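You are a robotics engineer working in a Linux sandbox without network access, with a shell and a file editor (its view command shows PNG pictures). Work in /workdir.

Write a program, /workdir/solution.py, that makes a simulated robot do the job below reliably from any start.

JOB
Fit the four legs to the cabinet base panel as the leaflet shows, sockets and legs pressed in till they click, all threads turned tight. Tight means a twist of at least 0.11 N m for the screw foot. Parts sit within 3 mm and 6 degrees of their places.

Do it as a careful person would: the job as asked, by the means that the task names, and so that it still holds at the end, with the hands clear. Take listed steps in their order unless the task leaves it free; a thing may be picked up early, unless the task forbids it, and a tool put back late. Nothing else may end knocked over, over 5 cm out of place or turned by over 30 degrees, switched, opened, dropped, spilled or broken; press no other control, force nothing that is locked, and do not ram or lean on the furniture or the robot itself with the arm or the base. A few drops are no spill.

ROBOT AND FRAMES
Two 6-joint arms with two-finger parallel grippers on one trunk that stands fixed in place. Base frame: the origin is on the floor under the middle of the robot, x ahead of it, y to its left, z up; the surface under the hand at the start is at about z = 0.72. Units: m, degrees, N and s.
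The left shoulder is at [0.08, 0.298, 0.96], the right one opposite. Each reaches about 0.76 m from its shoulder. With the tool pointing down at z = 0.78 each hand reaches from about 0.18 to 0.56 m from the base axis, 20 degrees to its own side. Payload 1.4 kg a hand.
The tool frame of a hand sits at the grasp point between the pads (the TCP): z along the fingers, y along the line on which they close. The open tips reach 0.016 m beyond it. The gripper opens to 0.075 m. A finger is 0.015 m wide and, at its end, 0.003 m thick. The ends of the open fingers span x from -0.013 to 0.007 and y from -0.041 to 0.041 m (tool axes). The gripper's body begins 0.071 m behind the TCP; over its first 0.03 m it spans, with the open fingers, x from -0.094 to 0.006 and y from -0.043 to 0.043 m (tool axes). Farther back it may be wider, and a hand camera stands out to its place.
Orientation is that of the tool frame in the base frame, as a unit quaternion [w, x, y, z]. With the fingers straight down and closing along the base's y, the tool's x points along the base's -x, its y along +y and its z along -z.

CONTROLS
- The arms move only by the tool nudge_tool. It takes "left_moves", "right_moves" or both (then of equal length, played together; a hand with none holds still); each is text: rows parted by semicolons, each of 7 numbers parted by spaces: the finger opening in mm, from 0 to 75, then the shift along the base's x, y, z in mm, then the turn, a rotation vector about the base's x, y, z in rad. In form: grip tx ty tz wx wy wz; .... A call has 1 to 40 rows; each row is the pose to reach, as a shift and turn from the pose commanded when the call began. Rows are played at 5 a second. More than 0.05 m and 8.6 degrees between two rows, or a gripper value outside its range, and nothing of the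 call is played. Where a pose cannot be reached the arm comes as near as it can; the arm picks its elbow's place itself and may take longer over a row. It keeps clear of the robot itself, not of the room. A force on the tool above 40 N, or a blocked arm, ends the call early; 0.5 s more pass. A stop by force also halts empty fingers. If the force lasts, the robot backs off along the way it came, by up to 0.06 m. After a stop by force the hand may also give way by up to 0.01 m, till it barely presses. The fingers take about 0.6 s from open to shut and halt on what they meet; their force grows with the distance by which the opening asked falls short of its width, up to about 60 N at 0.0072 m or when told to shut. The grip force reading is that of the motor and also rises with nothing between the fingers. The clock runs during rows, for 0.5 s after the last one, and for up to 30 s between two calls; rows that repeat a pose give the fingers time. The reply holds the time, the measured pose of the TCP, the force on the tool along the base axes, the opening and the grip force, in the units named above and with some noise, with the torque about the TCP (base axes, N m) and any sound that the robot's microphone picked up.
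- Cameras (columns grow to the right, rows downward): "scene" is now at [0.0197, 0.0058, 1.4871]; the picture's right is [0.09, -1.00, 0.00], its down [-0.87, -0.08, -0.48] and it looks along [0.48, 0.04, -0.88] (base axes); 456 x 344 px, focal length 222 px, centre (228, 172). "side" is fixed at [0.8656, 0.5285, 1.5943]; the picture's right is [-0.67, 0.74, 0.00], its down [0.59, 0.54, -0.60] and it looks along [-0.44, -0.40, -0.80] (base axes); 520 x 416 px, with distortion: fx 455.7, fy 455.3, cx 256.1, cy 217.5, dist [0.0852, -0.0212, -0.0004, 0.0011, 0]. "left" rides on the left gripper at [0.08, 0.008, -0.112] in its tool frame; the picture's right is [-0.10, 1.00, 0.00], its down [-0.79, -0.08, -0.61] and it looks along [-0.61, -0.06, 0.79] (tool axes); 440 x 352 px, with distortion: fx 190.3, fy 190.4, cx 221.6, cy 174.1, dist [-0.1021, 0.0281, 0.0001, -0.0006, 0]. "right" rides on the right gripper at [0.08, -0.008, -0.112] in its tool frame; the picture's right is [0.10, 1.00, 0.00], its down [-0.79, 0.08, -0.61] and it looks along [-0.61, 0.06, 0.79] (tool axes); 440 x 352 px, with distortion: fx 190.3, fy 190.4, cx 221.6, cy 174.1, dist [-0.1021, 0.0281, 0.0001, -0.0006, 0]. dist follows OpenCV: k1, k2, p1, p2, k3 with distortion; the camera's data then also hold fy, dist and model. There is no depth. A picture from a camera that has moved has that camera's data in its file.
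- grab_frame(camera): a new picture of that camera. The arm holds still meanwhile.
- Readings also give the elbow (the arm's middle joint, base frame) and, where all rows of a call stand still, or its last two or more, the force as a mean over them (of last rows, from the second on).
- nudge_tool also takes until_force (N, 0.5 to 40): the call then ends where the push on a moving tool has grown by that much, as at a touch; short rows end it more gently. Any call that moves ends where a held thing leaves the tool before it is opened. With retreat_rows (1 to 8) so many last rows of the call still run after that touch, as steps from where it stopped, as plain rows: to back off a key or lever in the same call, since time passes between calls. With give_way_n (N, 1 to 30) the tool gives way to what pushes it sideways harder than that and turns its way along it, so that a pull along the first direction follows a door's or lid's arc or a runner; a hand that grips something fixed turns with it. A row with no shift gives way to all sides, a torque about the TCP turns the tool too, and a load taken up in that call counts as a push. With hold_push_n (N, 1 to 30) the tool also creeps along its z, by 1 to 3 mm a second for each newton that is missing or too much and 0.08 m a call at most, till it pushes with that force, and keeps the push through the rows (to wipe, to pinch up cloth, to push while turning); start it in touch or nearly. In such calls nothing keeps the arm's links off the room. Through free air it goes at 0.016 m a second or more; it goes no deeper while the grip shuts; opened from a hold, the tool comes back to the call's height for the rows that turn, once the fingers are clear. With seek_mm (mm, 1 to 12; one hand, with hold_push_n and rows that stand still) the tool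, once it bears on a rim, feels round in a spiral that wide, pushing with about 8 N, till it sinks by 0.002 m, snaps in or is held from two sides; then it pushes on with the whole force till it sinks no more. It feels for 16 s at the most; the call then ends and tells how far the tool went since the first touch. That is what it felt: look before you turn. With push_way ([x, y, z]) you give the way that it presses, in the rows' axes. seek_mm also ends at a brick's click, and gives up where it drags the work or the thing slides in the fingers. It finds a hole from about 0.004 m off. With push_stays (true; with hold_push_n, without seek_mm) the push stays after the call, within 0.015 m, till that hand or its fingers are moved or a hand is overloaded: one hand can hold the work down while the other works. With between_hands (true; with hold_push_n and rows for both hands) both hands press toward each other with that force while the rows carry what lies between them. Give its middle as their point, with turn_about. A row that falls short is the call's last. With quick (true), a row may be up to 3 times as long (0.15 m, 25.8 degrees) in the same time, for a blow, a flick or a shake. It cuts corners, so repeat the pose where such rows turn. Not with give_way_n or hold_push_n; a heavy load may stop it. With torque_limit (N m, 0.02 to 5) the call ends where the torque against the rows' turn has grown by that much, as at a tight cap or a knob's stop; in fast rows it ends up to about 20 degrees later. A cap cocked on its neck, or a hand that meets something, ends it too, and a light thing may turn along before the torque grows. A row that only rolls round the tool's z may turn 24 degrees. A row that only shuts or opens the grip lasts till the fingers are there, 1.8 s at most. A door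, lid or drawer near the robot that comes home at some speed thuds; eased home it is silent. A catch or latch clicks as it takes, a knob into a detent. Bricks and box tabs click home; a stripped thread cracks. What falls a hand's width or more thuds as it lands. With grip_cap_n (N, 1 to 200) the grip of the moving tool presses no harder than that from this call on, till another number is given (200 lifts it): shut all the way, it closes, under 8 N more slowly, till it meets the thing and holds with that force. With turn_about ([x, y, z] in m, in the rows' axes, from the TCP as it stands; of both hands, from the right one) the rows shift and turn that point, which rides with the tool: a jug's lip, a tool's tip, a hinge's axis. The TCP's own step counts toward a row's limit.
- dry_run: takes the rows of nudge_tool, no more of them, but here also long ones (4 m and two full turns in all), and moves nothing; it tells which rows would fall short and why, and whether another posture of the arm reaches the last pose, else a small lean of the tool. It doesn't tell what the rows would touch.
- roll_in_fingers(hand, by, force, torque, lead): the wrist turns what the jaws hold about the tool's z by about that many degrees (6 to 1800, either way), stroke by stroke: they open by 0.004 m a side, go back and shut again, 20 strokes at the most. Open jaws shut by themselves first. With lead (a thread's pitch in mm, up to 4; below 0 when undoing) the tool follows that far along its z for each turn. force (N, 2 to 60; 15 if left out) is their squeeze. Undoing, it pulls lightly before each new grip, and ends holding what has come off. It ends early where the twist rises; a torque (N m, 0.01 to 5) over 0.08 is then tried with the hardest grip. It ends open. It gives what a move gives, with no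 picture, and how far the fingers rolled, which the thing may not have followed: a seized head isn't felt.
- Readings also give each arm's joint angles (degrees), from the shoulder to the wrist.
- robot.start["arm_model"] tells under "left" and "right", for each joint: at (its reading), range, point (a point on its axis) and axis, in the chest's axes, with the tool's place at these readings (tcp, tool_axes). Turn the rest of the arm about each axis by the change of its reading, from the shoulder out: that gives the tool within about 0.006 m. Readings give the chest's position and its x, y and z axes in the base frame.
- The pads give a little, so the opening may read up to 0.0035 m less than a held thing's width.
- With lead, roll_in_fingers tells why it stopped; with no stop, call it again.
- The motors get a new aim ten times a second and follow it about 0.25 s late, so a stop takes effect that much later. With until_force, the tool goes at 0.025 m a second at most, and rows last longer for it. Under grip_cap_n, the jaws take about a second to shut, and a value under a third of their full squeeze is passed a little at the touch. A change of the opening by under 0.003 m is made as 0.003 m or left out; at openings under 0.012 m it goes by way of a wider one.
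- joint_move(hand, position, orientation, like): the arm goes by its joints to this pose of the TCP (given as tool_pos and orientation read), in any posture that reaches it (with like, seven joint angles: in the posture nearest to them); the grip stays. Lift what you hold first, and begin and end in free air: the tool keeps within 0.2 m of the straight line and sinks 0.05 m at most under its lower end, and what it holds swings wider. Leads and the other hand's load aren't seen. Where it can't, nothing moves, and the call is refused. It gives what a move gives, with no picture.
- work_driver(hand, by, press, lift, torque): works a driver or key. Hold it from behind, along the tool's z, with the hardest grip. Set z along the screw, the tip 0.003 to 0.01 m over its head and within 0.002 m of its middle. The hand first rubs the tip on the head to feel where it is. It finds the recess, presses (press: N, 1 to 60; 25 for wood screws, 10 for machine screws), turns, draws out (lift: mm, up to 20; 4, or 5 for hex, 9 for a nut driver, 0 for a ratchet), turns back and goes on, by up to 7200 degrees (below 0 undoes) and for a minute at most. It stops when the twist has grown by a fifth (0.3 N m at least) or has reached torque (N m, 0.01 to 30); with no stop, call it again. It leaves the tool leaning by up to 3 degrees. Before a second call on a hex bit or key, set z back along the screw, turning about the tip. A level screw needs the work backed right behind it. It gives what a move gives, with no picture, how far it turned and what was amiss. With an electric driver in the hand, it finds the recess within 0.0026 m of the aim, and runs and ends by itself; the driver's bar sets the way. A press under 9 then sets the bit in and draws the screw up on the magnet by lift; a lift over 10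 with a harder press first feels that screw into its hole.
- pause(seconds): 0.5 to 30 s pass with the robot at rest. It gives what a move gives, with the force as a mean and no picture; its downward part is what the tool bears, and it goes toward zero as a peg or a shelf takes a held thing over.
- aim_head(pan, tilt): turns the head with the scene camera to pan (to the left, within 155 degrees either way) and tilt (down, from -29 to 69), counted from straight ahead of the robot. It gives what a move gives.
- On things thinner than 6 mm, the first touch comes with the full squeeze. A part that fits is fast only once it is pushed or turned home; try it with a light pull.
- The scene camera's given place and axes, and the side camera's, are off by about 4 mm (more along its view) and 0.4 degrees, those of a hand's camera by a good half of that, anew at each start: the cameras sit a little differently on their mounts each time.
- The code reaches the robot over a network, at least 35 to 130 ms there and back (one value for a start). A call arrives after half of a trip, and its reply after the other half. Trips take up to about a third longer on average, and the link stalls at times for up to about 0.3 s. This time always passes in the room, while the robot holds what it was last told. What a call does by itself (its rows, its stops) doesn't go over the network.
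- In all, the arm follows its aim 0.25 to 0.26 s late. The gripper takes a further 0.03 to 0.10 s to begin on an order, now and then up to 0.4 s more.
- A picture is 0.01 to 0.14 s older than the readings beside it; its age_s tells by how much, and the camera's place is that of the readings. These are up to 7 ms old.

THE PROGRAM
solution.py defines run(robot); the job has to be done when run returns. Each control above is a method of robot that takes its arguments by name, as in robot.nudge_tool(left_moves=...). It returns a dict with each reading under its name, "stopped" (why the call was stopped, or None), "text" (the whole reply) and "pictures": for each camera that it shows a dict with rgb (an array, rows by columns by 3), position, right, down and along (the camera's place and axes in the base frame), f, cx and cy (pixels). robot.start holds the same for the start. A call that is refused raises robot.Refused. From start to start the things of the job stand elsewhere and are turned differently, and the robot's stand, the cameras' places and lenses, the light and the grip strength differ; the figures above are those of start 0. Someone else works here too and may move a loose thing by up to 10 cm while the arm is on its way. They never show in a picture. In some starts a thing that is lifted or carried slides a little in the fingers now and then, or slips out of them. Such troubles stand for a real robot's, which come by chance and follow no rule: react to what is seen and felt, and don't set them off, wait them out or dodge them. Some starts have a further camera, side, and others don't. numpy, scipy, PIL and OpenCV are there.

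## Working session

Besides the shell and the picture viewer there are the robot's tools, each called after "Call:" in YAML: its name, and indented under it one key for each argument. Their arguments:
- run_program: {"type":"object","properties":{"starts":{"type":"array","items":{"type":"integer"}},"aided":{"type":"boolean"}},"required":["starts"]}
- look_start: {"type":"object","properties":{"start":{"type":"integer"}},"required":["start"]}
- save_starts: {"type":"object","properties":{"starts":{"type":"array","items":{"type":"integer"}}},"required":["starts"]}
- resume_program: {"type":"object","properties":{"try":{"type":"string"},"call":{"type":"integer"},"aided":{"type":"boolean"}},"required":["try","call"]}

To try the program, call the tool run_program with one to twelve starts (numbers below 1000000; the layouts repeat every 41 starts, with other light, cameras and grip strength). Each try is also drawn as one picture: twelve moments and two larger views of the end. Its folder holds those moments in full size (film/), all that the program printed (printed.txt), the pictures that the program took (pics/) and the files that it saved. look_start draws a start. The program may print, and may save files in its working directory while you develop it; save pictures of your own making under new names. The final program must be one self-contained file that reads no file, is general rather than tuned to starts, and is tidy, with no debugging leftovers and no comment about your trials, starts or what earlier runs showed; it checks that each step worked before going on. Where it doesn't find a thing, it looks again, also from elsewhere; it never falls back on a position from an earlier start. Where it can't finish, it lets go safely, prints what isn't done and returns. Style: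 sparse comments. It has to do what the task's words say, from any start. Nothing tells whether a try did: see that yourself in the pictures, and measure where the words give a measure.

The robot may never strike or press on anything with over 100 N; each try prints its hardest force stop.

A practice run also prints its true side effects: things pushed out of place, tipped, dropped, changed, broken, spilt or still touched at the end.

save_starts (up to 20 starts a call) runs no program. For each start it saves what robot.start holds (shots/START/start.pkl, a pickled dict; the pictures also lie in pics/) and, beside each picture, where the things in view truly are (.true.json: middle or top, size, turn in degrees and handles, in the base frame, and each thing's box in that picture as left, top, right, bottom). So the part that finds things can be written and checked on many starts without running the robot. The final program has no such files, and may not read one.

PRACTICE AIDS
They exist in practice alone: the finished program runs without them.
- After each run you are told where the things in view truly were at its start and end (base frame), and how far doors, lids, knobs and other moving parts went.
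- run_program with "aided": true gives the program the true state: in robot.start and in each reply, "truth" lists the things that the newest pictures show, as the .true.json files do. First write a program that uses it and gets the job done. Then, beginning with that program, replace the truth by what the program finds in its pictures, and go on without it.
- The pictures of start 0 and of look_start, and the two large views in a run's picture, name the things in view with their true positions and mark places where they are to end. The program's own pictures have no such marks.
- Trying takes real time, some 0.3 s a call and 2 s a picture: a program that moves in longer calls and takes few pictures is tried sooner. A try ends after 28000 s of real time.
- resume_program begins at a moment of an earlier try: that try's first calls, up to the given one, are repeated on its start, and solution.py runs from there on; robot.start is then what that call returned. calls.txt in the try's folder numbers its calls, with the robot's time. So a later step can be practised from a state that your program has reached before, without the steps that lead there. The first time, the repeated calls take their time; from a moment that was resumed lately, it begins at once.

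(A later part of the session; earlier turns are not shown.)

```bash
cd /workdir && cat src/h_survey.py src/i_plan.py
```

```text
# ---------------------------------------------------------------- finding the parts

def rotations_of(shape):
    R = leaning(ball_of_axes(12 * RAD, 180 * RAD))
    return (R[:, None] @ spin(np.arange(0, 180, 15) * RAD)[:, :3, :3]).reshape(-1, 3, 3) if shape is SOCKET else R


def merit(held):
    return held[0] - 0.3 * held[1]


def can_rest(rig, body):
    """Whether a part could be there: in a slot or seat, or else borne by things that it does not sink into."""
    if rig.margin(body.middle) < 0 or any(part.distance(body.middle) < 0.002 for part in rig.parts):
        return False
    if rig.place_of(body):
        return True
    gaps = np.min([body.surface[:, 2] - rig.calibration.table] + [other.distance(body.surface) for other in rig.bodies()], 0)
    props = (body.surface[gaps < 0.006] - body.middle)[:, :2]
    return gaps.min() > -0.005 and len(props) > 0 and (props @ ring(12)[:, :2].T).max(0).min() > -0.008


def wooden(body, views, others):
    """Whether most of a body's surface shows the colour of wood."""
    P = carry(body.pose, body.shape.surface * [0.7, 0.7, 0.9])
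    tones = np.vstack([view.tones[tuple(np.round(view.pixels(view.visible([P], others)[0])).astype(int).T[::-1])] for view in views])
    return np.sum(tones[:, 1] > 0.25 * (tones[:, 0] + 20)) > 0.6 * len(tones)


def bead_marks(leg, views):
    """From 0 to 1, how plainly a leg shows rings at its bead and none elsewhere."""
    heights, ridges = np.arange(-0.0805, -0.004, 0.0015), 0
    for view in views:
        toward = unit(carry(inv(leg.pose), view.eye) * [1, 1, 0])
        q = view.pixels(carry(leg.pose, TUBE * rotate(spin(np.linspace(-0.9, 0.9, 24)), toward) + heights[:, None, None] * UP))
        bands = np.log(sample(view.grey, q) + 8).reshape(-1, 4, 6).mean(2)
        ridges += np.abs(np.diff(bands, 2, axis=0)).mean(1) * view.shows(q).all() / len(views)
    off = np.abs(heights[1:-1] - BEAD)
    return np.clip(ridges[off < 0.005].mean() / (np.percentile(ridges[off > 0.009], 70) + 0.002) / 2 - 0.5, 0, 1)


def worth(body, views, others):
    return merit(support(body, views, others)) + (15 * len(views) * bead_marks(body, views) if body.shape is LEG else 0)


def fit_resting(body, views, others):
    """Fit a body, exactly upright or level if it is nearly so. Tells whether it shows."""
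    held = fit_body(body, views, others)
    upright = abs(body.axis[2]) > np.cos(4 * RAD)
    if upright or (body.shape is LEG and abs(body.axis[2]) < np.sin(6 * RAD)):
        way = unit(body.axis * ([0, 0, 1] if upright else [1, 1, 0]))
        body.pose = swing(np.cross(body.axis, way), body.middle) @ body.pose
        held = fit_body(body, views, others, close_to(body.pose, 0.003, 0.003, 0.1 * RAD), (3, 2, 2))
    least = 0.45 if body.shape is not LEG else 0.55 if bead_marks(body, views) > 0.3 else 0.7 if upright else 1
    return share(held) > least and not wooden(body, views, others)


def tell_ends(leg, views, others):
    """The best readings of a leg's outline: either end on top, and anywhere along its axis."""
    return [max((Body(LEG, pose @ shift(z=z)) for z in np.arange(-0.024, 0.025, 0.002)), key=lambda b: worth(b, views, others))
            for pose in (leg.pose, leg.pose @ shift(z=-LEG_LENGTH) @ FLIPPED)]


def likeliest(rig, bodies, views):
    """The best among these bodies, once fitted and shaken about, that can rest where it is."""
    def rated(body):
        valid = fit_resting(body, views, others) and can_rest(rig, body)
        return worth(body, views, others), valid, body

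    others, shakes = rig.bodies(), np.random.default_rng(0).normal(size=(8, 6)) * np.repeat([0.0015, 6 * RAD], 3)
    options = [rated(body) for body in bodies]
    best = max(options, key=lambda option: option[0])[2]
    options += [rated(Body(best.shape, shift(*x[:3]) @ swing(x[3:], best.middle) @ best.pose)) for x in shakes]
    return max([(10, None)] + [(value, body) for value, valid, body in options if valid], key=lambda option: option[0])[1]


def possible_legs(rig, above, place):
    """Legs that lean at a place, or lie or stand around it: the place may be only a leg's shadow."""
    others = rig.bodies()
    legs = search_body(LEG, rotations_of(LEG), above, others, place + 0.012 * UP, (0.036, 0.036, 0.024), 3)
    for step in np.mgrid[-1:2, -1:2, :1].reshape(3, -1).T:
        spot = rig.ground(place + 0.044 * step)
        for axes, height in ((ring(72), TUBE), (np.array([UP, -UP]), LEG_LENGTH / 2)):
            legs += search_body(LEG, leaning(axes), above, others, spot + height * UP, (0.022, 0.022, 0), 1)
    return legs


def recognise(rig, views, place):
    """The missing part that best explains the edges around a place, or None."""
    others, above, bodies = rig.bodies(), [view.from_above(place) for view in views], []
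    for shape in rig.missing():
        bodies += [Body(shape, sunk_in.pose) for sunk_in in rig.places(shape) if sunk_in.distance(place) < 0.02]
        if shape is LEG:
            legs = sorted(possible_legs(rig, above, place), key=lambda leg: -merit(fit_body(leg, views, others)))
            bodies += [reading for leg in legs[:4] for reading in tell_ends(leg, views, others)]
        else:
            bodies += search_body(shape, rotations_of(shape), above, others, place + 0.004 * UP, (0.024, 0.024, 0.016), 6)
    return likeliest(rig, bodies, views)


def inspect(rig, place):
    """Look at a place from two or three sides and note the part there, if any."""
    arm, others = rig.nearest_arm(place), rig.bodies()
    views = [arm.look_at(place, 0.2)]
    dark, odd = Scan(views[0], rig).spots()
    place = next((spot for _, spot in dark + odd if np.linalg.norm(spot - place) < 0.04), place)
    views.append(arm.look_at(place, 0.2, views))
    body = recognise(rig, views, place)
    if body and (body.shape is LEG or share(support(body, views, others)) < 0.6):
        views.append(arm.look_at(body.middle, 0.18, views, body.axis if body.shape is LEG else None))
        body = likeliest(rig, tell_ends(body, views, others) if body.shape is LEG else [body], views)
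    if body and share(support(body, views[-1:], others)) > 0.35:
        rig.parts.append(Part(body.shape, body.pose, rig.calibration, rig.slab_under(body.middle)))


def check_places(rig, slab, places):
    """Note the parts that stand at these (shape, pose on the slab) places."""
    calibration, views = rig.calibration, []
    for aim, distance in ((0.5, 0.3), (1, 0.25)):
        target = carry(calibration.slab(slab).pose, np.mean([T[:3, 3] for _, T in places], 0))
        target[1] = aim * target[1] + (1 - aim) * calibration.slab(0).middle[1]
        views.append(rig.nearest_arm(target).look_at(target, distance, views, slab=slab))
    for shape, local in sorted(places, key=lambda place: -place[1][2, 3]):
        part = Part(shape, calibration.slab(slab).pose @ local, calibration, slab)
        if shape in rig.missing() and all(other.distance(part.middle) > 0 for other in rig.parts):
            held = fit_body(part, views, rig.bodies(), close_to(part.pose, 0.0015, 0.0005, 0.1 * RAD))
            if share(held) > 0.33 and not wooden(part, views, rig.bodies()):
                rig.parts.append(part)


def follow_up(rig, scan, least):
    """Inspect the spots of a scan, strongest first, while parts are missing."""
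    tried = []
    while rig.missing() and len(tried) < 10:
        dark, odd = scan.spots()
        spots = [(s / 1.3, place) for s, place in odd]
        if rig.missing() != [LEG]:
            spots = dark + spots
        spots = [place for s, place in spots if s > least and all(np.linalg.norm(place - t) > 0.035 for t in tried)]
        if not spots:
            return
        tried.append(spots[0])
        inspect(rig, spots[0])


def survey(rig):
    """Look, more closely each round, until all twelve parts are known."""
    for effort in range(4):
        afresh = effort == 2 or rig.muddled
        if afresh:
            rig.parts, rig.muddled = [part for part in rig.parts if part.seat is not None], False
            rig.calibration.forget()
        scan = rig.overview()
        if afresh:
            for slab in (1, 2):
                check_places(rig, slab, BOARD_SLOTS)
        follow_up(rig, scan, 1.2 if effort else 1.6)
        if effort == 1 and rig.missing():
            for seat in next((seats for seats in map(rig.open_seats, SET_HEIGHT) if seats), []):
                check_places(rig, 0, [(seat.shape, seat.local)])
        if effort == 3:
            for y, x in ((y, x) for y in np.arange(-0.6, 0.7, 0.24) for x in (0.33, 0.58)):
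                place = np.array([x, y, rig.calibration.table])
                if rig.missing() and inside(rig.area, place) > -0.05:
                    follow_up(rig, Scan(rig.nearest_arm(place).look_at(place, 0.3), rig), 1.4)
        if not rig.missing():
            break
    rig.unsure = False


# ---------------------------------------------------------------- planning grasps

PAD = np.array([-0.003, 0.0, 0.006])
AZIMUTHS, PITCHES = np.arange(0, 360, 10) * RAD, np.arange(-175, 181, 5) * RAD
GRIP_DEPTH = {SOCKET: (0.008, 0.012), LEG: (0.018, 0.067), FOOT: (0.0005, 0.0115)}
REST_TILTS = {SOCKET: (0, 88), LEG: (0, 90), FOOT: (0, 55, 90)}
SPARE, HOVER, DEAR = 0.013, 0.04, 7


def grasp(shape, azimuth, pitch, depth=None):
    """The tool's pose in the part's frame; the fingers close across the part's axis."""
    depth = depth or np.interp(np.abs(pitch), [60 * RAD, 120 * RAD], GRIP_DEPTH[shape])
    return shift(z=-depth) @ spin(azimuth) @ FLIPPED @ spin(-np.asarray(pitch), 1) @ shift(*-PAD)


GRASPS = {shape: grasp(shape, AZIMUTHS[None], PITCHES[:, None]) for shape in SET_HEIGHT}
CROSSWISE = PITCHES[np.abs(np.cos(PITCHES)) < 0.6][::2, None]
GRASPS[LEG] = np.vstack([GRASPS[LEG]] + [grasp(LEG, AZIMUTHS[None], CROSSWISE, depth) for depth in (0.01, LEG_LENGTH - 0.01)])


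def backed(tool, distance):
    """The tool drawn back as nearly upward as the open fingers allow."""
    closing = tool[..., :3, 1]
    return frame(p=distance * unit(UP - closing * closing[..., 2:])) @ tool


def hand_cost(rig, arm, body, tools, mover, heights=(0, 0.015, 0.045)):
    """Cost of these tool poses at a body, with the way to them; the mover is the part that the body stands for."""
    tilt = angle_between(tools[..., :3, 2], -UP)
    near = np.linalg.norm((body.middle - arm.chain.base)[:2]) < 0.8
    cost = np.where(near & (tilt < 62 * RAD), (tilt / (45 * RAD)) ** 2, np.inf)
    live = np.isfinite(cost)
    if live.any():
        cost[live] += np.maximum(*(arm.strain(backed(tools[live], h)) for h in (0, heights[-1])))
    spare = np.full(cost.shape, np.inf)
    for h, wider in [(0, 0)] + [(h, SPARE) for h in heights]:
        live = np.isfinite(cost) & (spare > -0.004)
        if live.any():
            points = hand_points(WIDTH[body.shape] + wider)
            P = carry(backed(tools[live], h), points)
            room = rig.clearance(P, mover)
            if wider:
                room = np.minimum(room, body.distance(P))
            spare[live] = np.minimum(spare[live], (room - 0.001 - 0.08 * np.clip(0.004 - points[:, 2], 0, 0.1)).min(-1))
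    return cost + np.where(spare > -0.004, np.interp(spare, [-0.004, -0.0001, 0, 0.004], [2 * DEAR, DEAR, 0.6, 0]), np.inf)


def grasp_costs(rig, body, mover):
    """For each arm, the cost of every grasp (pitch by azimuth) of the body."""
    way = np.vstack([body.surface, body.surface + 0.02 * UP])
    blocked = body is not mover and any(p.distance(way).min() < 0.004 for p in rig.parts if p is not mover and p.seat is None)
    return np.array([hand_cost(rig, arm, body, body.pose @ GRASPS[body.shape], mover) for arm in rig.arms]) + (np.inf if blocked else 0)


def paired(pick, put):
    """Cost of taking and setting down with one grasp, by spin of the goal, arm, pitch and azimuth."""
    return np.array([pick + np.roll(put, -k, -1) for k in range(len(AZIMUTHS))])


def seat_spins(shape):
    """Cost of each spin of a part in its seat: a socket's dowels allow two."""
    return np.where((shape is not SOCKET) | (np.abs(np.sin(AZIMUTHS)) < 1e-6), 0, np.inf)


class Move:
    """The cheapest way to bring a part to a goal with one grasp."""

    def __init__(self, rig, part, goal, pick, put, spins):
        cost = paired(pick, put) + spins[:, None, None, None]
        k, a, i, j = np.unravel_index(cost.argmin(), cost.shape)
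        self.cost, self.arm, self.part, self.hold = cost.min(), rig.arms[a], part, GRASPS[part.shape][i, j]
        self.goal = Part(part.shape, goal.pose @ spin(AZIMUTHS[k]), rig.calibration, goal.slab, goal.seat)


def cheapest(moves):
    return min(moves, key=lambda move: move.cost + (2 if move.goal.seat is None else 0))


def free_spots(rig, mover):
    """Roomy places on the table in easy reach: of each arm, and of both."""
    grid = np.stack(np.meshgrid(np.arange(0.26, 0.62, 0.015), np.arange(-0.65, 0.65, 0.015), rig.calibration.table), -1).reshape(-1, 3)
    room = np.min([body.distance(grid + 0.01 * UP) for body in rig.bodies(mover)] + [inside(rig.area, grid) - 0.03], 0)
    cramp = np.where(room > 0.045, 3 * np.maximum(0.1 - room, 0), np.inf)
    reach = [np.abs(np.linalg.norm((grid - arm.chain.base)[:, :2], axis=1) - 0.33) + 0.1 * np.abs(grid[:, 1] - arm.chain.base[1])
             for arm in rig.arms]
    return [grid[(cramp + r).argmin()] for r in reach + [np.maximum(*reach)]]


def resting(rig, shape, spot, tilt=0.0, heading=0.0):
    pose = spin(heading) @ spin(tilt, 1)
    lowest = rotate(pose @ spin(AZIMUTHS), shape.corners)[..., 2].min()
    return Part(shape, shift(*spot - rotate(pose, shape.middle) * [1, 1, 0] - lowest * UP) @ pose, rig.calibration)


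def detour(rig, part, pick, put=None):
    """A move that sets the part down where it can be taken for the goal with these grasp costs."""
    shape, spots, n = part.shape, free_spots(rig, part), len(AZIMUTHS)
    upright = [grasp_costs(rig, resting(rig, shape, spot), part) for spot in spots]
    moves = []
    for tilt in REST_TILTS[shape]:
        for spot, standing in zip(spots, upright):
            for heading in AZIMUTHS[::4] if tilt else [0]:
                rest = resting(rig, shape, spot, tilt * RAD, heading)
                costs = grasp_costs(rig, rest, part) if tilt else standing
                onward = np.zeros(n)
                if put is not None:
                    direct = paired(costs, put).min((1, 2, 3))
                    onward = np.array([(np.roll(direct, k) + seat_spins(shape)).min() for k in range(n)])
                if tilt:
                    onward = np.minimum(onward, 4 + min(paired(costs, other).min() for other in upright))
                moves.append(Move(rig, part, rest, pick, costs, onward))
        if cheapest(moves).cost < DEAR:
            break
    return cheapest(moves)


def in_the_way(rig, part, body):
    """Whether the hand could get at the body were it not for this part."""
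    if np.linalg.norm(part.middle - body.middle) > 0.13:
        return False
    rest = copy(rig)
    rest.parts = [other for other in rig.parts if other is not part]
    return grasp_costs(rest, body, body).min() < DEAR


def plan(rig, shape):
    """The next move for this shape: far seats first, each with the part that suits the whole best."""
    parts = [part for part in rig.parts if part.shape is shape and part.seat is None]
    seats = sorted(rig.open_seats(shape), key=lambda s: -np.linalg.norm((s.middle - rig.nearest_arm(s.middle).chain.base)[:2]))
    seats = seats[:len(parts)]
    picks = [grasp_costs(rig, part, part) for part in parts]
    puts = [[grasp_costs(rig, seat, part) for part in parts] for seat in seats]
    moves = [[Move(rig, part, seat, pick, put, seat_spins(shape)) for part, pick, put in zip(parts, picks, row)]
             for seat, row in zip(seats, puts)]

    def price(move):
        return min(move.cost, DEAR) + 2 * np.linalg.norm(move.part.middle - move.goal.middle)

    order = min(permutations(range(len(parts)), len(seats)), key=lambda o: sum(price(row[k]) for row, k in zip(moves, o)))
    options = [move for row in moves for move in row]
    for row, costs, k in zip(moves, puts, order):
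        if row[k].cost < DEAR:
            return row[k]
        if costs[k].min() < DEAR and np.isfinite(picks[k]).any():
            options.append(detour(rig, parts[k], picks[k], costs[k]))
            if options[-1].cost < DEAR:
                return options[-1]
    if cheapest(options).cost > DEAR:
        cramped = [seat for seat, row in zip(seats, puts) if np.min(row) > DEAR]
        cramped += [part for part, pick in zip(parts, picks) if pick.min() > DEAR]
        for part in rig.parts:
            if part.seat is None and any(in_the_way(rig, part, body) for body in cramped if body is not part):
                options.append(detour(rig, part, grasp_costs(rig, part, part)))
    if np.isfinite(cheapest(options).cost):
        return cheapest(options)
    rig.parts = [part for part in rig.parts if part not in parts]
    raise Setback(f'no {shape.name} can be brought to its place')
```

```bash
cd /workdir && cat src/j_hands.py src/k_job.py; cat tools/x_log.py tools/x_dev.py
```

```text
# ---------------------------------------------------------------- handling

def confirm(arm, part):
    """Look at the part once more. Corrects its pose and tells whether it is still there."""
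    view, body = arm.look(part.slab), Body(part.shape, part.pose)
    prior = close_to(part.pose, 0.001, 0.001, (0.1 if part.plumb else 1) * RAD)
    seen = share(fit_body(body, [view], arm.rig.bodies(part), prior, (6, 4, 3, 2, 2))) > 0.4
    if seen:
        part.pose = body.pose
    return seen


def after_contact(arm, slab):
    calibration = arm.rig.calibration
    calibration.jolt(arm.side)
    for i in range(3):
        if i == slab or calibration.slab(i).distance(arm.pose[:3, 3]) < 0.05:
            calibration.loosen(i, 0.0015, 0.7 * RAD)


def descend(arm, tool):
    """Go the last stretch slowly, and give up at a touch."""
    for force in (12, 18):
        reply = arm.line(tool, step=0.005, until_force=force)
        if not reply['stopped'] or np.linalg.norm(gap(arm.pose, tool)[:3]) < 0.002:
            return arm.settle(tool)
    raise Setback('the fingers met something on their way down')


def comes_free(arm):
    """Pull the held part up a little. Where the panel comes along, put it back."""
    calibration, start, height = arm.rig.calibration, arm.read, arm.pose[2, 3]
    arm.follow([shift(z=0.015) @ start], step=0.003)
    before = calibration.x.copy(), calibration.cov.copy()
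    if share(arm.snap().support.get(0, (20, 20))) > 0.5 and arm.pose[2, 3] > height + 0.009:
        return True
    calibration.x, calibration.cov = before
    arm.follow([start], step=0.003)
    return False


def take(arm, part, hold):
    rig, shape = arm.rig, part.shape
    arm.travel(backed(part.pose @ hold, HOVER), WIDTH[shape] + SPARE)
    if not confirm(arm, part):
        rig.parts.remove(part)
        raise Setback(f'the {shape.name} is not where it was seen')
    arm.line(backed(part.pose @ hold, 0.025), step=0.012)
    try:
        descend(arm, part.pose @ hold)
        confirm(arm, part)
    finally:
        rig.parts.remove(part)
    arm.settle(part.pose @ hold, 0.001)
    pose = inv(arm.pose) @ part.pose
    arm.set_grip(0, grip_cap_n=200)
    if abs(arm.opening + 0.001 - WIDTH[shape]) > 0.004:
        raise Setback(f'the fingers did not close on the {shape.name} as they should')
    point = carry(pose, hold[:3, 3] * UP)
    centred = shift(y=-point[1]) @ swing(np.cross(pose[:3, 2], unit(pose[:3, 2] * [1, 0, 1])), point)
    arm.held = Body(shape, centred @ pose)
    after_contact(arm, part.slab)
    place = rig.place_of(part)
    if place and place.seat is not None and not comes_free(arm):
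        let_go(arm, place)
        raise Setback(f'the {shape.name} is in its seat already')
    arm.line(shift(z=0.045) @ arm.pose, step=0.012)
    look_in_hand(arm)


def look_in_hand(arm, slab=None):
    """Tell whether the held part shows, and note how it sits: it may have slid or swung, but stays between the pads."""
    view, guess, others = arm.look(slab), arm.held.pose, arm.rig.bodies()
    point = carry(inv(guess), PAD) * UP
    view.held = []

    def fit(start, axes, spread, swung):
        def prior(pose):
            P = inv(view.tool) @ pose
            slide = rotate(view.tool, carry(P, point) - carry(guess, point)) @ axes / spread
            spun = dot(gap(guess, P)[3:], guess[:3, 2]) / RAD
            return np.r_[slide, (P - guess)[:3, 2] / swung, spun, carry(P, point)[1] / 0.0005, P[1, 2] / (0.7 * RAD)]

        body = Body(arm.held.shape, start)
        return fit_body(body, [view], others, prior, (5, 3, 2, 2)), inv(view.tool) @ body.pose

    sight = leaning(unit(carry(view.tool, PAD) - view.eye))
    held, pose = fit(view.tool @ guess, sight, [0.001, 0.001, 0.0002], 0.2 * RAD)
    moved = np.linalg.norm(carry(pose, point) - carry(guess, point)) > 0.0015
    for sag, swung in [(0, 0)] + [(s, a) for s in (0, 0.006, 0.012) for a in (0, -12, 12) if s or a]:
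        start = shift(z=-sag) @ view.tool @ swing([0, swung * RAD, 0], PAD) @ guess
        slid = fit(start, np.eye(3), [0.0007, 0.0007, 0.004], 4 * RAD)
        if share(slid[0]) > share(held) + (-0.03 if moved else 0.07):
            (held, pose), moved = slid, False
        if share(held) > 0.6:
            break
    if share(held) > 0.35:
        arm.held = Body(arm.held.shape, pose)
    return share(held) > 0.35


def above(arm, goal, height):
    """The tool pose that holds the part so high over its goal."""
    return shift(z=height) @ goal.pose @ inv(arm.held.pose)


def height_over(arm, goal):
    return (arm.pose @ arm.held.pose - goal.pose)[2, 3]


def push_down(arm, force, rows, **options):
    return arm.play([arm.read] * rows, hold_push_n=force, push_way=[0, 0, -1], **options)


def set_in(arm, goal):
    """Lower the held part into its seat; where it lands on the rim, try again a little to one side."""
    entry, clicks = ENTRY[goal.shape], arm.rig.clicks
    arm.travel(above(arm, goal, entry + 0.025))
    if not look_in_hand(arm, 0):
        raise Setback(f'the {goal.shape.name} cannot be made out in the hand')
    for ahead, aside in 0.0018 * np.array([(0, 0), (1, 0), (-1, 0), (0, 1), (0, -1), (2, 0), (-2, 0)]):
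        arm.line(above(arm, goal, entry + 0.005), step=0.012)
        look_in_hand(arm, 0)
        sight = unit((goal.middle - carry(arm.pose, arm.mount[:3, 3])) * [1, 1, 0])
        arm.settle(shift(*ahead * sight + aside * np.cross(UP, sight)) @ above(arm, goal, entry + 0.003), 0.0005)
        for force, rows in ((4, 8 + round(entry / 0.003)), (9, 5)):
            push_down(arm, force, rows)
            if height_over(arm, goal) < 0.55 * entry or arm.rig.clicks > clicks:
                return
        arm.line(shift(z=0.02) @ arm.pose, step=0.008)
        after_contact(arm, 0)
    raise Setback(f'the {goal.shape.name} did not go in')


def lean(arm, posture, give, before, force):
    """Go from one downward force to another, each joint led by as much as it will give, so that the push stays plumb."""
    aims = arm.chain.forward(posture + np.outer(np.linspace(before, force, abs(force - before) // 3 + 2), give))[0]
    return arm.play([*aims[1:], aims[-1]], start=aims[0])


def press_home(arm, clicks):
    posture, force = arm.chain.inverse(arm.read), 0
    give = arm.chain.give(posture, (arm.read @ arm.held.pose)[:3, 3])
    while arm.rig.clicks == clicks and force < 48:
        before, force = force, max(force + 6, 12)
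        if lean(arm, posture, give, before, force)['stopped']:
            break
    else:
        lean(arm, posture, give, force, 0)
    push_down(arm, 1, 5)
    if arm.rig.clicks == clicks and comes_free(arm):
        arm.line(shift(z=0.035) @ arm.pose, step=0.008)
        after_contact(arm, 0)
        raise Setback(f'the {arm.held.shape.name} did not click')


def let_go(arm, goal):
    arm.held, goal.fast = None, goal.seat is not None and goal.shape is not FOOT
    arm.rig.parts.append(goal)
    arm.set_grip(WIDTH[goal.shape] + SPARE)
    arm.line(backed(arm.pose, 0.045), step=0.015)
    after_contact(arm, goal.slab)


def set_down(arm, goal):
    """Stand or lay the held part on the table, then see how it has come to rest."""
    arm.travel(above(arm, goal, 0.03))
    look_in_hand(arm)
    if not arm.line(above(arm, goal, 0.005), step=0.005, until_force=18)['stopped']:
        arm.settle(above(arm, goal, 0.004), 0.001)
    push_down(arm, 2, 8)
    let_go(arm, goal)
    arm.rig.parts.remove(goal)
    inspect(arm.rig, goal.middle * [1, 1, 0] + (arm.rig.calibration.table + 0.022) * UP)


def carry_out(move):
    arm, goal = move.arm, move.goal
    take(arm, move.part, move.hold)
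    if goal.seat is None:
        return set_down(arm, goal)
    clicks = arm.rig.clicks
    set_in(arm, goal)
    if goal.shape is not FOOT:
        press_home(arm, clicks)
    let_go(arm, goal)


# ---------------------------------------------------------------- screwing

THREAD = THREAD_TURNS * 2 * np.pi


def sunk(angle):
    return shift(z=-LEAD * np.asarray(angle) / (2 * np.pi))


def note_turn(foot, turned):
    foot.pose = sunk(min(turned, THREAD) - min(foot.turned, THREAD)) @ foot.pose
    foot.turned = turned


def best_stroke(rig, foot):
    """Arm, pitch, first azimuth and length of the best clockwise stroke at a foot."""
    step, best = 5 * RAD, (-np.inf, None)
    azimuths, pitches = np.arange(72) * step, np.arange(0, 56, 5) * RAD
    lowest = Body(FOOT, sunk(THREAD - min(foot.turned, THREAD)) @ foot.pose)
    for arm in rig.arms:
        tools = lowest.pose @ shift(z=-0.002) @ grasp(FOOT, azimuths[None], pitches[:, None])
        for pitch, costs in zip(pitches, hand_cost(rig, arm, lowest, tools, foot, (0, 0.012))):
            for low, count in ((low, count) for low in range(72) for count in range(6, 33)):
                worst = costs[np.arange(low, low + count + 1) % 72].max()
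                worth = np.log(count) - 0.3 * worst - 1.5 * max(pitch - 42 * RAD, 0)
                if worst < DEAR and worth > best[0]:
                    best = worth, (arm, pitch, (low + count) * step, count * step)
    if best[1] is None:
        raise Setback('no room to turn the foot')
    return best[1]


def twist(arm, foot, angle, step, torque):
    """Turn the gripped foot clockwise, following its thread. Gives the angle made and whether the twist rose."""
    start, steps = arm.pose, np.linspace(0, angle, 40)[1:]
    poses = sunk(steps) @ swing(np.outer(-steps, UP), foot.pose[:3, 3]) @ start
    reply = arm.line(*poses, angle=step, torque_limit=torque)
    turned = -gap(start, arm.pose)[5]
    note_turn(foot, foot.turned + turned)
    return turned, 'torque' in str(reply['stopped'])


def thread_left(arm, foot):
    """The angle by which a foot is still to be turned, judged by its height in a picture."""
    view, body = arm.look(0), Body(FOOT, foot.pose)
    home = sunk(THREAD - min(foot.turned, THREAD)) @ foot.pose
    fits = []
    for height in (0, 0.004, 0.008):
        body.pose = shift(z=height) @ home
        held = fit_body(body, [view], arm.rig.bodies(foot), close_to(body.pose, 0.0005, 0.003, 0.2 * RAD), (3, 2, 2))
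        fits.append((share(held), (body.pose - home)[2, 3] / LEAD * 2 * np.pi))
    if max(fits)[0] < 0.25:
        arm.rig.parts.remove(foot)
        raise Setback('the foot is not in its leg')
    return max(fits)[1]


def screw_tight(rig, foot):
    """Turn the foot stroke by stroke till it is down and withstands a second, slow twist."""
    arm, pitch, first, length = best_stroke(rig, foot)
    opening, jams = WIDTH[FOOT] + SPARE + 0.003, 0

    def tool(azimuth):
        return foot.pose @ shift(z=-0.002) @ grasp(FOOT, azimuth, pitch)

    arm.travel(backed(tool(first), 0.025), opening)
    seen = THREAD - thread_left(arm, foot)
    if abs(seen - foot.turned) > 240 * RAD:
        note_turn(foot, max(seen, 0))
    descend(arm, tool(first))
    while foot.turned < 1.7 * THREAD and jams < 4:
        arm.look(0)
        arm.settle(tool(first))
        arm.set_grip(0, grip_cap_n=12)
        if abs(arm.opening - WIDTH[FOOT]) > 0.005:
            arm.set_grip(opening)
            break
        slow = foot.turned + length > THREAD - 30 * RAD
        turned, rose = twist(arm, foot, length, (4 if slow else 8) * RAD, 0.2)
        stuck = False
        if rose and length - turned > 6 * RAD:
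            more, rose = twist(arm, foot, 8 * RAD, 1 * RAD, 0.1)
            turned, stuck = turned + more, rose and more < 3 * RAD
        arm.set_grip(opening)
        after_contact(arm, 0)
        if stuck and thread_left(arm, foot) < (360 if foot.turned > THREAD - 90 * RAD else 120) * RAD:
            foot.fast = True
            arm.line(backed(arm.pose, 0.04), step=0.015)
            return
        jams += stuck
        arm.line(*tool(np.linspace(first - turned, first, 30)), tool(first))
    raise Setback('the foot does not get tight')


# ---------------------------------------------------------------- the job

PATIENCE = 14


def put_aside(arm):
    """Free the hand of its part on the nearest spot where it can be set down, or failing that right below."""
    rig, shape, options = arm.rig, arm.held.shape, []
    for spot in free_spots(rig, None):
        for tilt in REST_TILTS[shape]:
            for heading in AZIMUTHS[::4] if tilt else [0]:
                rest = resting(rig, shape, spot, tilt * RAD, heading)
                costs = hand_cost(rig, arm, rest, rest.pose @ spin(AZIMUTHS) @ inv(arm.held.pose), None) + tilt
                options.append((costs.min(), rest.pose @ spin(AZIMUTHS[costs.argmin()])))
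    try:
        set_down(arm, Part(shape, min(options, key=lambda option: option[0])[1], rig.calibration))
    finally:
        arm.held = None


def withdraw(arm):
    """Lower anything that the fingers hold unawares till it rests, open them, and come up out of whatever is near."""
    if not arm.held and arm.grip == 0:
        for _ in range(3 if arm.opening > 0.003 else 0):
            height = arm.pose[2, 3]
            push_down(arm, 2, 25)
            if arm.pose[2, 3] > height - 0.05:
                break
        arm.set_grip(WIDTH[FOOT] + SPARE, grip_cap_n=200)
    if not arm.parked and arm.pose[2, 3] < arm.rig.calibration.table + 0.16:
        arm.line(backed(arm.pose, HOVER), step=0.01, until_force=20)


def undone(rig):
    fitted = [part.shape for part in rig.parts if part.fast]
    return {shape: 4 - fitted.count(shape) for shape in SET_HEIGHT if fitted.count(shape) < 4}


def advance(rig):
    """Do the next thing that is due."""
    for arm in rig.arms:
        if arm.held:
            return put_aside(arm)
    if rig.unsure:
        return survey(rig)
    for part in rig.parts:
        if part.seat is not None and not part.fast:
            return screw_tight(rig, part)
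    shape = next(iter(undone(rig)))
    if not any(part.shape is shape and part.seat is None for part in rig.parts):
        raise Setback(f'no {shape.name} is to be seen')
    carry_out(plan(rig, shape))
    rig.unsure = bool(rig.missing())


def work(rig):
    setbacks, troubled = 0, False
    for step in range(100):
        try:
            if troubled:
                troubled = False
                for arm in rig.arms:
                    withdraw(arm)
            if (undone(rig) and setbacks < PATIENCE and step < 90) or any(arm.held for arm in rig.arms):
                advance(rig)
                continue
            for arm in rig.arms:
                arm.park()
            break
        except (Setback, rig.robot.Refused) as trouble:
            print('Setback:', trouble)
            setbacks, troubled, rig.unsure = setbacks + 1, True, True
            rig.muddled |= setbacks % 4 == 0
    left = ', '.join(f'{count} {shape.name}(s)' for shape, count in undone(rig).items())
    print(f'Not fitted: {left}.' if left else 'All sockets and legs have clicked and all feet are tight.')


def run(robot):
    work(Rig(robot))


class Logged:
    def __init__(self, robot):
        self.robot, self.start, self.Refused, self.log, self.offset = robot, robot.start, robot.Refused, [('start', {}, robot.start)], 0

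    @property
    def count(self):
        return self.offset + len(self.log) - 1

    def __getattr__(self, name):
        def call(**k):
            try:
                o = getattr(self.robot, name)(**k)
            except self.Refused as e:
                self.log.append((name, k, str(e)))
                raise
            self.log.append((name, k, o))
            return o
        return call


def _named():
    return {k: v for k, v in globals().items() if isinstance(v, (Shape, type)) and getattr(v, '__module__', None) == __name__}


def _dump(thing, path):
    import pickle
    names = {id(v): k for k, v in _named().items()}

    class P(pickle.Pickler):
        def persistent_id(self, o):
            return 'robot' if isinstance(o, Logged) else names.get(id(o))

        def reducer_override(self, o):
            if isinstance(o, View):
                d = {k: v for k, v in vars(o).items() if k not in ('grey', 'tones', 'maps', 'rgb', 'grain')}
                return (View, (dict(rgb=o.rgb.astype(np.uint8), f=1, cx=0, cy=0, right=[1, 0, 0], down=[0, 1, 0], along=[0, 0, 1], position=[0, 0, 0]),), d)
            if id(type(o)) in names:
                return (object.__new__, (type(o),), vars(o)) if not isinstance(o, Exception) else NotImplemented
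            return NotImplemented
    with open(path, 'wb') as f:
        P(f).dump(thing)


def _load(path, robot=None):
    import pickle

    class U(pickle.Unpickler):
        def persistent_load(self, k):
            return robot if k == 'robot' else globals()[k]
    return U(open(path, 'rb')).load()


def checkpoint(rig, name='', **more):
    _dump((rig, more), f'state_{rig.robot.count}.pkl')
    print(f'[checkpoint {name}: call {rig.robot.count}, t={rig.last["time_s"]:.0f}]')


def restore(robot, folder, call):
    robot.offset = call
    return _load(f'/workdir/runs/{folder}/state_{call}.pkl', robot)


def logged(job):
    def run(robot):
        import pickle
        np.set_printoptions(suppress=True, precision=2, linewidth=200)
        r = Logged(robot)
        try:
            job(r)
        finally:
            pickle.dump(r.log, open('log.pkl', 'wb'))
    return run


import functools, os, time
_log, _rig, _last_view = None, None, [None]


def note(*a):
    global _log
    _log = _log or open('dev.txt', 'w')
    print(f'{_rig.robot.count} {_rig.last["time_s"]:.0f}s' if _rig else '', *a, file=_log, flush=True)


def mg(A, B):
    return (gap(A, B) * np.repeat([1000, 1 / RAD], 3)).round(1)


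def desc(b):
    return f'{b.shape.name}{b.middle.round(3).tolist()}/{angle_between(b.axis, UP) / RAD:.0f}' if b else None


def keep(label, view, bodies):
    _dump((label, view, [Body(b.shape, b.pose) for b in bodies]), f'view_{view.call:03d}.pkl')


def things():
    for n, k, o in _rig.robot.log[::-1]:
        if isinstance(o, dict) and 'truth' in o:
            return o['truth']
    return []


def true_rel(body):
    """truth minus estimate of the middle, both relative to the panel"""
    T = things()
    p = [t for t in T if 'panel' in t['name']]
    c = [t for t in T if body.shape.name in t['name'].split()[-1]]
    if not p or not c:
        return ''
    P = shift(*p[0]['centre']) @ shift(z=0.009) @ spin(p[0]['yaw'] * RAD)
    E = _rig.calibration.slab(0).pose
    if dot(P[:3, 0], E[:3, 0]) < 0:
        P = P @ spin(np.pi)
    d = [(carry(E @ inv(P), t['centre']) - body.middle, t) for t in c]
    d, t = min(d, key=lambda x: np.linalg.norm(x[0]))
    return f"TRUE{(d * 1000).round(1)} tilt {t['tilt']} est {angle_between(body.axis, UP) / RAD:.1f}"


def wrap(owner, name):
    def deco(f):
        old = getattr(owner, name) if owner else globals()[name]
        new = functools.wraps(old)(lambda *a, **k: f(old, *a, **k))
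        setattr(owner, name, new) if owner else globals().__setitem__(name, new)
    return deco


def shares(view):
    return ' '.join(f'{i}:{share(h):.2f}/{h[1]:.0f}' for i, h in view.support.items())


@wrap(Rig, 'call')
def _(old, rig, name, **k):
    global _rig
    _rig = rig
    r = old(rig, name, **k)
    if r.get('stopped') or r.get('heard'):
        side = 'left' if 'left_moves' in k else 'right'
        note('  !', {a: b for a, b in k.items() if 'moves' not in a}, str(r.get('stopped'))[:110], r.get('heard'), r.get(side + '_contact_force'))
    return r


@wrap(Arm, 'snap')
def _(old, arm, *a, **k):
    v = old(arm, *a, **k)
    v.call = arm.rig.robot.count
    _last_view[0] = v
    keep('look', v, arm.rig.bodies() + v.held)
    low = [i for i, h in v.support.items() if share(h) < 0.6]
    if low:
        note('  look', shares(v))
    return v


@wrap(Rig, 'overview')
def _(old, rig):
    s = old(rig)
    s.view.call = rig.robot.count
    keep('overview', s.view, rig.bodies())
    note('overview', shares(s.view), 'missing', [x.name for x in rig.missing()])
    return s


@wrap(None, 'check_places')
def _(old, rig, slab, places):
    n = len(rig.parts)
    old(rig, slab, places)
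    note('places', slab, ''.join(p.shape.name[0] for p in rig.parts[n:]), shares(_last_view[0]))


@wrap(None, 'inspect')
def _(old, rig, place):
    n, t0 = len(rig.parts), time.time()
    old(rig, place)
    b = rig.parts[-1] if len(rig.parts) > n else None
    note('inspect', place.round(3).tolist(), desc(b), b and f'{share(support(b, _last_view, rig.bodies(b))):.2f} {true_rel(b)}')
    keep('inspect', _last_view[0], [b] if b else [Body(FOOT, shift(*place))])


@wrap(None, 'plan')
def _(old, rig, shape):
    t0 = time.process_time()
    m = old(rig, shape)
    tilt = [round(angle_between((b.pose @ m.hold)[:3, 2], -UP) / RAD) for b in (m.part, m.goal)]
    pitch = np.arctan2(-m.hold[2, 0], -m.hold[2, 2]) / RAD
    note('PLAN', m.arm.side, desc(m.part), '->', m.goal.seat, desc(m.goal), f'cost {m.cost:.2f} pitch {pitch:.0f} tool tilts {tilt} cpu {time.process_time() - t0:.1f}')
    return m


@wrap(None, 'confirm')
def _(old, arm, part):
    p0 = part.pose
    try:
        ok = old(arm, part)
        h = support(part, _last_view, arm.rig.bodies(part))
        note('  confirm', ok, f'{share(h):.2f}/{h[1]:.0f}', mg(p0, part.pose), true_rel(part))
        return ok
    finally:
        keep('confirm', _last_view[0], [part])


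@wrap(None, 'look_in_hand')
def _(old, arm, *a):
    p0 = arm.held.pose
    try:
        ok = old(arm, *a)
        h = support(Body(arm.held.shape, _last_view[0].tool @ arm.held.pose), _last_view, arm.rig.bodies())
        note('  in hand', ok, f'{share(h):.2f}/{h[1]:.0f}', mg(p0, arm.held.pose), f'w {arm.opening * 1000:.1f}', shares(_last_view[0]), true_rel(Body(arm.held.shape, arm.pose @ arm.held.pose)))
        return ok
    finally:
        if arm.held:
            keep('in hand', _last_view[0], [Body(arm.held.shape, _last_view[0].tool @ arm.held.pose)])


_goal = [None]


@wrap(None, 'set_in')
def _(old, arm, goal):
    _goal[0] = goal
    old(arm, goal)


@wrap(None, 'set_down')
def _(old, arm, goal):
    _goal[0] = goal
    old(arm, goal)


@wrap(None, 'push_down')
def _(old, arm, force, rows, **k):
    before = mg(_goal[0].pose, arm.pose @ arm.held.pose)
    r = old(arm, force, rows, **k)
    note('  push', force, k or '', before[:3], '->', mg(_goal[0].pose, arm.pose @ arm.held.pose), 'F', arm.reading('contact_force'))
    return r


@wrap(None, 'lean')
def _(old, arm, posture, give, before, force):
    r = old(arm, posture, give, before, force)
    note('  lean', force, mg(_goal[0].pose, arm.pose @ arm.held.pose), 'F', arm.reading('contact_force'), 'M', arm.reading('moment'))
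    return r


@wrap(None, 'best_stroke')
def _(old, rig, foot):
    r = old(rig, foot)
    note('STROKE', r[0].side, np.round(np.array(r[1:]) / RAD))
    return r


@wrap(None, 'twist')
def _(old, arm, foot, angle, step, torque):
    r = old(arm, foot, angle, step, torque)
    T = things()
    t = [t for t in T if 'foot' in t['name'] and np.linalg.norm(np.array(t['centre']) - foot.middle) < 0.03]
    note('  twist', round(foot.turned / RAD), 'by', round(r[0] / RAD, 1), r[1], 'M', arm.reading('moment'), 'F', arm.reading('contact_force'), f'w {arm.opening * 1000:.1f}',
         'panel', (arm.rig.calibration.x[1:4] * [1000, 1000, 1 / RAD]).round(1), [(x['centre'][2], x['yaw'], x['tilt']) for x in t])
    return r


@wrap(None, 'thread_left')
def _(old, arm, foot):
    r = old(arm, foot)
    note('  thread left', round(r / RAD), f'{share(support(foot, _last_view, arm.rig.bodies(foot))):.2f}')
    return r


@wrap(None, 'comes_free')
def _(old, arm):
    r = old(arm)
    note('  comes free', r, shares(_last_view[0]))
    return r


@wrap(None, 'advance')
def _(old, rig):
    _dump((rig, {}), f'state_{rig.robot.count}.pkl')
    note('-- state', rig.robot.count, f'real {time.time() - _t0:.0f}')
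    try:
        return old(rig)
    except Exception as e:
        note('SETBACK', repr(e))
        raise


_t0 = time.time()
PATIENCE = 8


def run(robot):
    global _rig
    import pickle
    np.set_printoptions(suppress=True, precision=2, linewidth=200)
    r = Logged(robot)
    try:
        if RESUME:
            _rig = restore(r, *RESUME)[0]
            _rig.last = robot.start
        else:
            _rig = Rig(r)
        work(_rig)
    finally:
        note('END', f'real {time.time() - _t0:.0f}')
        pickle.dump([(n, k, {a: b for a, b in o.items() if a != 'pictures'} if isinstance(o, dict) else o) for n, k, o in r.log], open('log.pkl', 'wb'))
```

```bash
cd /workdir && cat tools/t47.py; echo ------; cat tools/t46.py; echo -----; cat tools/t45.py; cat /tmp/exp4.py; ls runs | tail -30; nproc; free -g
```

```text
from cases import *
import pickle
from scipy.optimize import least_squares
D,mounts,_,_=pickle.load(open('/tmp/cal_025_start152.pkl','rb'))
rig=state('023_start152',821); arm=rig.arms[1]; ch=arm.chain; cal=rig.calibration
reads=np.array([d['read'] for d in D]); cam=np.array([d['panel']@d['rel'] for d in D]); Q=np.array([d['q'] for d in D])
L=np.array([np.linalg.cholesky(np.linalg.inv(np.linalg.inv(d['H'])+np.diag(np.repeat([.0003,.03*RAD],3)**2))).T for d in D])
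q=ch.inverse(reads); print('chain - reading',((q/RAD)-Q[:,[0,1,3,4,5,6]]+[0,0,0,0,90,0]).std(0))
_,points,axes=ch.forward(q); G=ch.gravity(reads,points,axes)
def model(e,extra):
    slip=e[6:12]+e[12:18]*G
    slip=slip+extra.get('back',0)*np.tanh(G/.1)+extra.get('scale',0)*(q-q.mean(0))+extra.get('sin',0)*np.sin(2*q)+extra.get('cos',0)*np.cos(2*q)
    links=swing(axes*slip[...,None],points); T=reads@nudged(np.eye(4),e[18:24])
    for i in range(5,-1,-1):
        if 'len' in extra and 1<=i<=3:
            T=frame(p=unit(points[:,i+1]-points[:,i])*extra['len'][i-1])@T
        T=links[:,i]@T
    return shift(*e[:3])@swing(e[3:6],ch.base)@T@arm.mount
def res(T): return np.array([gap(a,b) for a,b in zip(T,cam)])
e0=cal.x[cal.ARMS['right']][:24]
r=res(model(e0,{})); print('filter: rms mm',np.sqrt((r[:,:3]**2).mean(0))*1000,'deg',np.sqrt((r[:,3:]**2).mean(0))/RAD); print((r[:19,:3]*1000).round(1).T)
sig=np.r_[np.repeat([.01,1*RAD],3),np.array([1,1,1,5,5,5])*RAD,np.array([.1,.2,.3,1,1,1])*RAD,np.repeat([.004,1*RAD],3)]
for names in ([],['back'],['len'],['scale'],['sin','cos'],['len','back'],['len','scale']):
    size={'back':6,'len':3,'scale':6,'sin':6,'cos':6}; sg={'back':1*RAD,'len':.01,'scale':.03,'sin':RAD,'cos':RAD}
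    s=np.r_[sig,np.concatenate([np.full(size[n],sg[n]) for n in names]+[[]])]
    def split(x):
        x=x*s; k=24; ex={}
        for n in names: ex[n]=x[k:k+size[n]]; k+=size[n]
        return x[:24],ex
    f=lambda x: np.r_[(L@res(model(*split(x)))[...,None]).ravel(),x]
    o=least_squares(f,np.r_[e0/sig,np.zeros(len(s)-24)],loss='soft_l1',f_scale=3); e,ex=split(o.x); r=res(model(e,ex))
    print(names,'cost',round(o.cost),'rms mm',(np.sqrt((r[:,:3]**2).mean(0))*1000).round(2),'deg',(np.sqrt((r[:,3:]**2).mean(0))/RAD).round(2),{k:(v*(1000 if k=='len' else 1 if k=='scale' else 1/RAD)).round(3).tolist() for k,v in ex.items()})
    print('    off',e[6:12]/RAD,'sag',e[12:18]/RAD,'tool',e[18:21]*1000,e[21:]/RAD)
------
"""collect (read, joints, camera pose rel. panel, info) for all views of a run"""
from cases import *
import pickle
def collect(run):
    log=pickle.load(open(f'/workdir/runs/{run}/log.pkl','rb')); rig=state(os.environ.get('BASE',run),0); out=[]; off=int(os.environ.get('OFF',0)); log=[log[0]]*off+log
    for f in sorted(glob.glob(f'/workdir/runs/{run}/view_*.pkl'),key=lambda f:int(re.findall(r'view_(\d+)',f)[0])):
        n=int(re.findall(r'view_(\d+)',f)[0]); side=log[n][1]['camera']
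        if side=='scene': continue
        label,v,bodies=lib._load(f)
        if label!='look' or 0 not in v.support or v.support[0][1]<130 or share(v.support[0])<.7: continue
        o=[x[2] for x in log[n::-1] if isinstance(x[2],dict) and 'time_s' in x[2]][0]
        T=[t for x in log[n:max(n-30,0):-1] if isinstance(x[2],dict) for t in x[2].get('truth',[]) if 'panel' in t['name']]
        if not T: continue
        read=frame(from_quaternion(o[side+'_orientation']),o[side+'_tool_pos'])
        panel=bodies[0]; rest=[b for b in bodies if not any(b.shape is h.shape and np.allclose(b.pose,h.pose) for h in v.held)]
        riders=[b for b in rest[3:] if (np.abs(carry(inv(panel.pose),b.middle)[:2])<PANEL.half).all()]
        for reach in (3,2,2):
            H,g=np.eye(6)*np.repeat([1/.01**2,1/.05**2],3),np.zeros(6)
            for b,k in [(panel,1)]+[(r,.4) for r in riders]:
                m=v.match(v.visible(b.edges(v.eye),[x for x in rest if x is not b]),reach)
                miss,J,w=m.linear(m.P,v.eye,reach/3); w=w*k/.81
                H+=J.T@(J*w[:,None]); g+=J.T@(w*miss)
            v.pose=nudged(v.pose,np.linalg.solve(H,g))
        out.append(dict(n=n,side=side,read=read,q=np.array(o[side+'_joint angles']),rel=inv(panel.pose)@v.pose,H=H,panel=panel.pose,true=T[0]['centre'],held=bool(v.held)))
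    pickle.dump((out,{a.side:a.mount for a in rig.arms},None,None),open(f'/tmp/cal_{run}.pkl','wb'))
    return run,len(out)
from multiprocessing import Pool
print(Pool(2).map(collect,[os.path.basename(r) for r in sorted(glob.glob('/workdir/runs/'+sys.argv[1]+'*'))]))
-----
import sys,pickle,numpy as np,glob
for run in sorted(glob.glob('/workdir/runs/'+sys.argv[1]+'*')):
    log=pickle.load(open(run+'/log.pkl','rb')); prev=None; out=[]
    for i,(n,k,o) in enumerate(log):
        if isinstance(o,dict):
            for t in o.get('truth',[]):
                if 'panel' in t['name']:
                    c=np.array(t['centre'][:2])
                    if prev is not None and np.linalg.norm(c-prev[1])>.0025: out.append((prev[0],i,((c-prev[1])*1000).round().tolist()))
                    prev=(i,c)
    print(run[-12:],out)

def work(rig):
    foot = [p for p in rig.parts if p.seat is not None and not p.fast][0]
    arm, cal = rig.arms[1], rig.calibration
    rng = np.random.default_rng(0)
    def probe():
        keep = cal.x.copy(), cal.cov.copy()
        cal.jolt(arm.side, 4)
        arm.snap()
        cal.x, cal.cov = keep
    def tool(azimuth):
        return shift(z=0.03) @ foot.pose @ grasp(FOOT, azimuth * RAD, 30 * RAD)
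    arm.travel(tool(445), 0.064)
    az = list(range(445, 305, -15))
    for a in az + az[::-1][1:]:
        arm.line(tool(a))
        probe()
    n = 0
    while n < 60:
        p = np.array([rng.uniform(.3, .62), rng.uniform(-.35, .05), rng.uniform(.87, .98)])
        T = shift(*p) @ grasp(FOOT, rng.uniform(0, 360) * RAD, rng.uniform(-20, 50) * RAD)
        if not np.isfinite(arm.strain(T)) or arm.strain(T) > 2 or rig.headroom(carry(T, arm.outline())).min() < .02:
            continue
        v = copy(_last_view[0]); v.pose = T @ arm.mount
        if v.shows(v.pixels(cal.slab(0).edges(v.eye)[0])).mean() < .6:
            continue
        try:
            arm.travel(T)
        except Setback:
            continue
        probe()
        n += 1
019_start87
019_start89
019_start90
019_start92
019_start94
019_start99
020_start125
020_start130
020_start131
020_start135
020_start137
020_start140
020_start143
020_start145
020_start152
020_start157
020_start161
020_start162
021_start152
022_start125
023_start125
023_start131
023_start137
023_start139
023_start140
023_start152
023_start161
023_start162
024_start152
025_start152
2
               total        used        free      shared  buff/cache   available
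Mem:               3           0           3           0           0           3
Swap:              0           0           0
```

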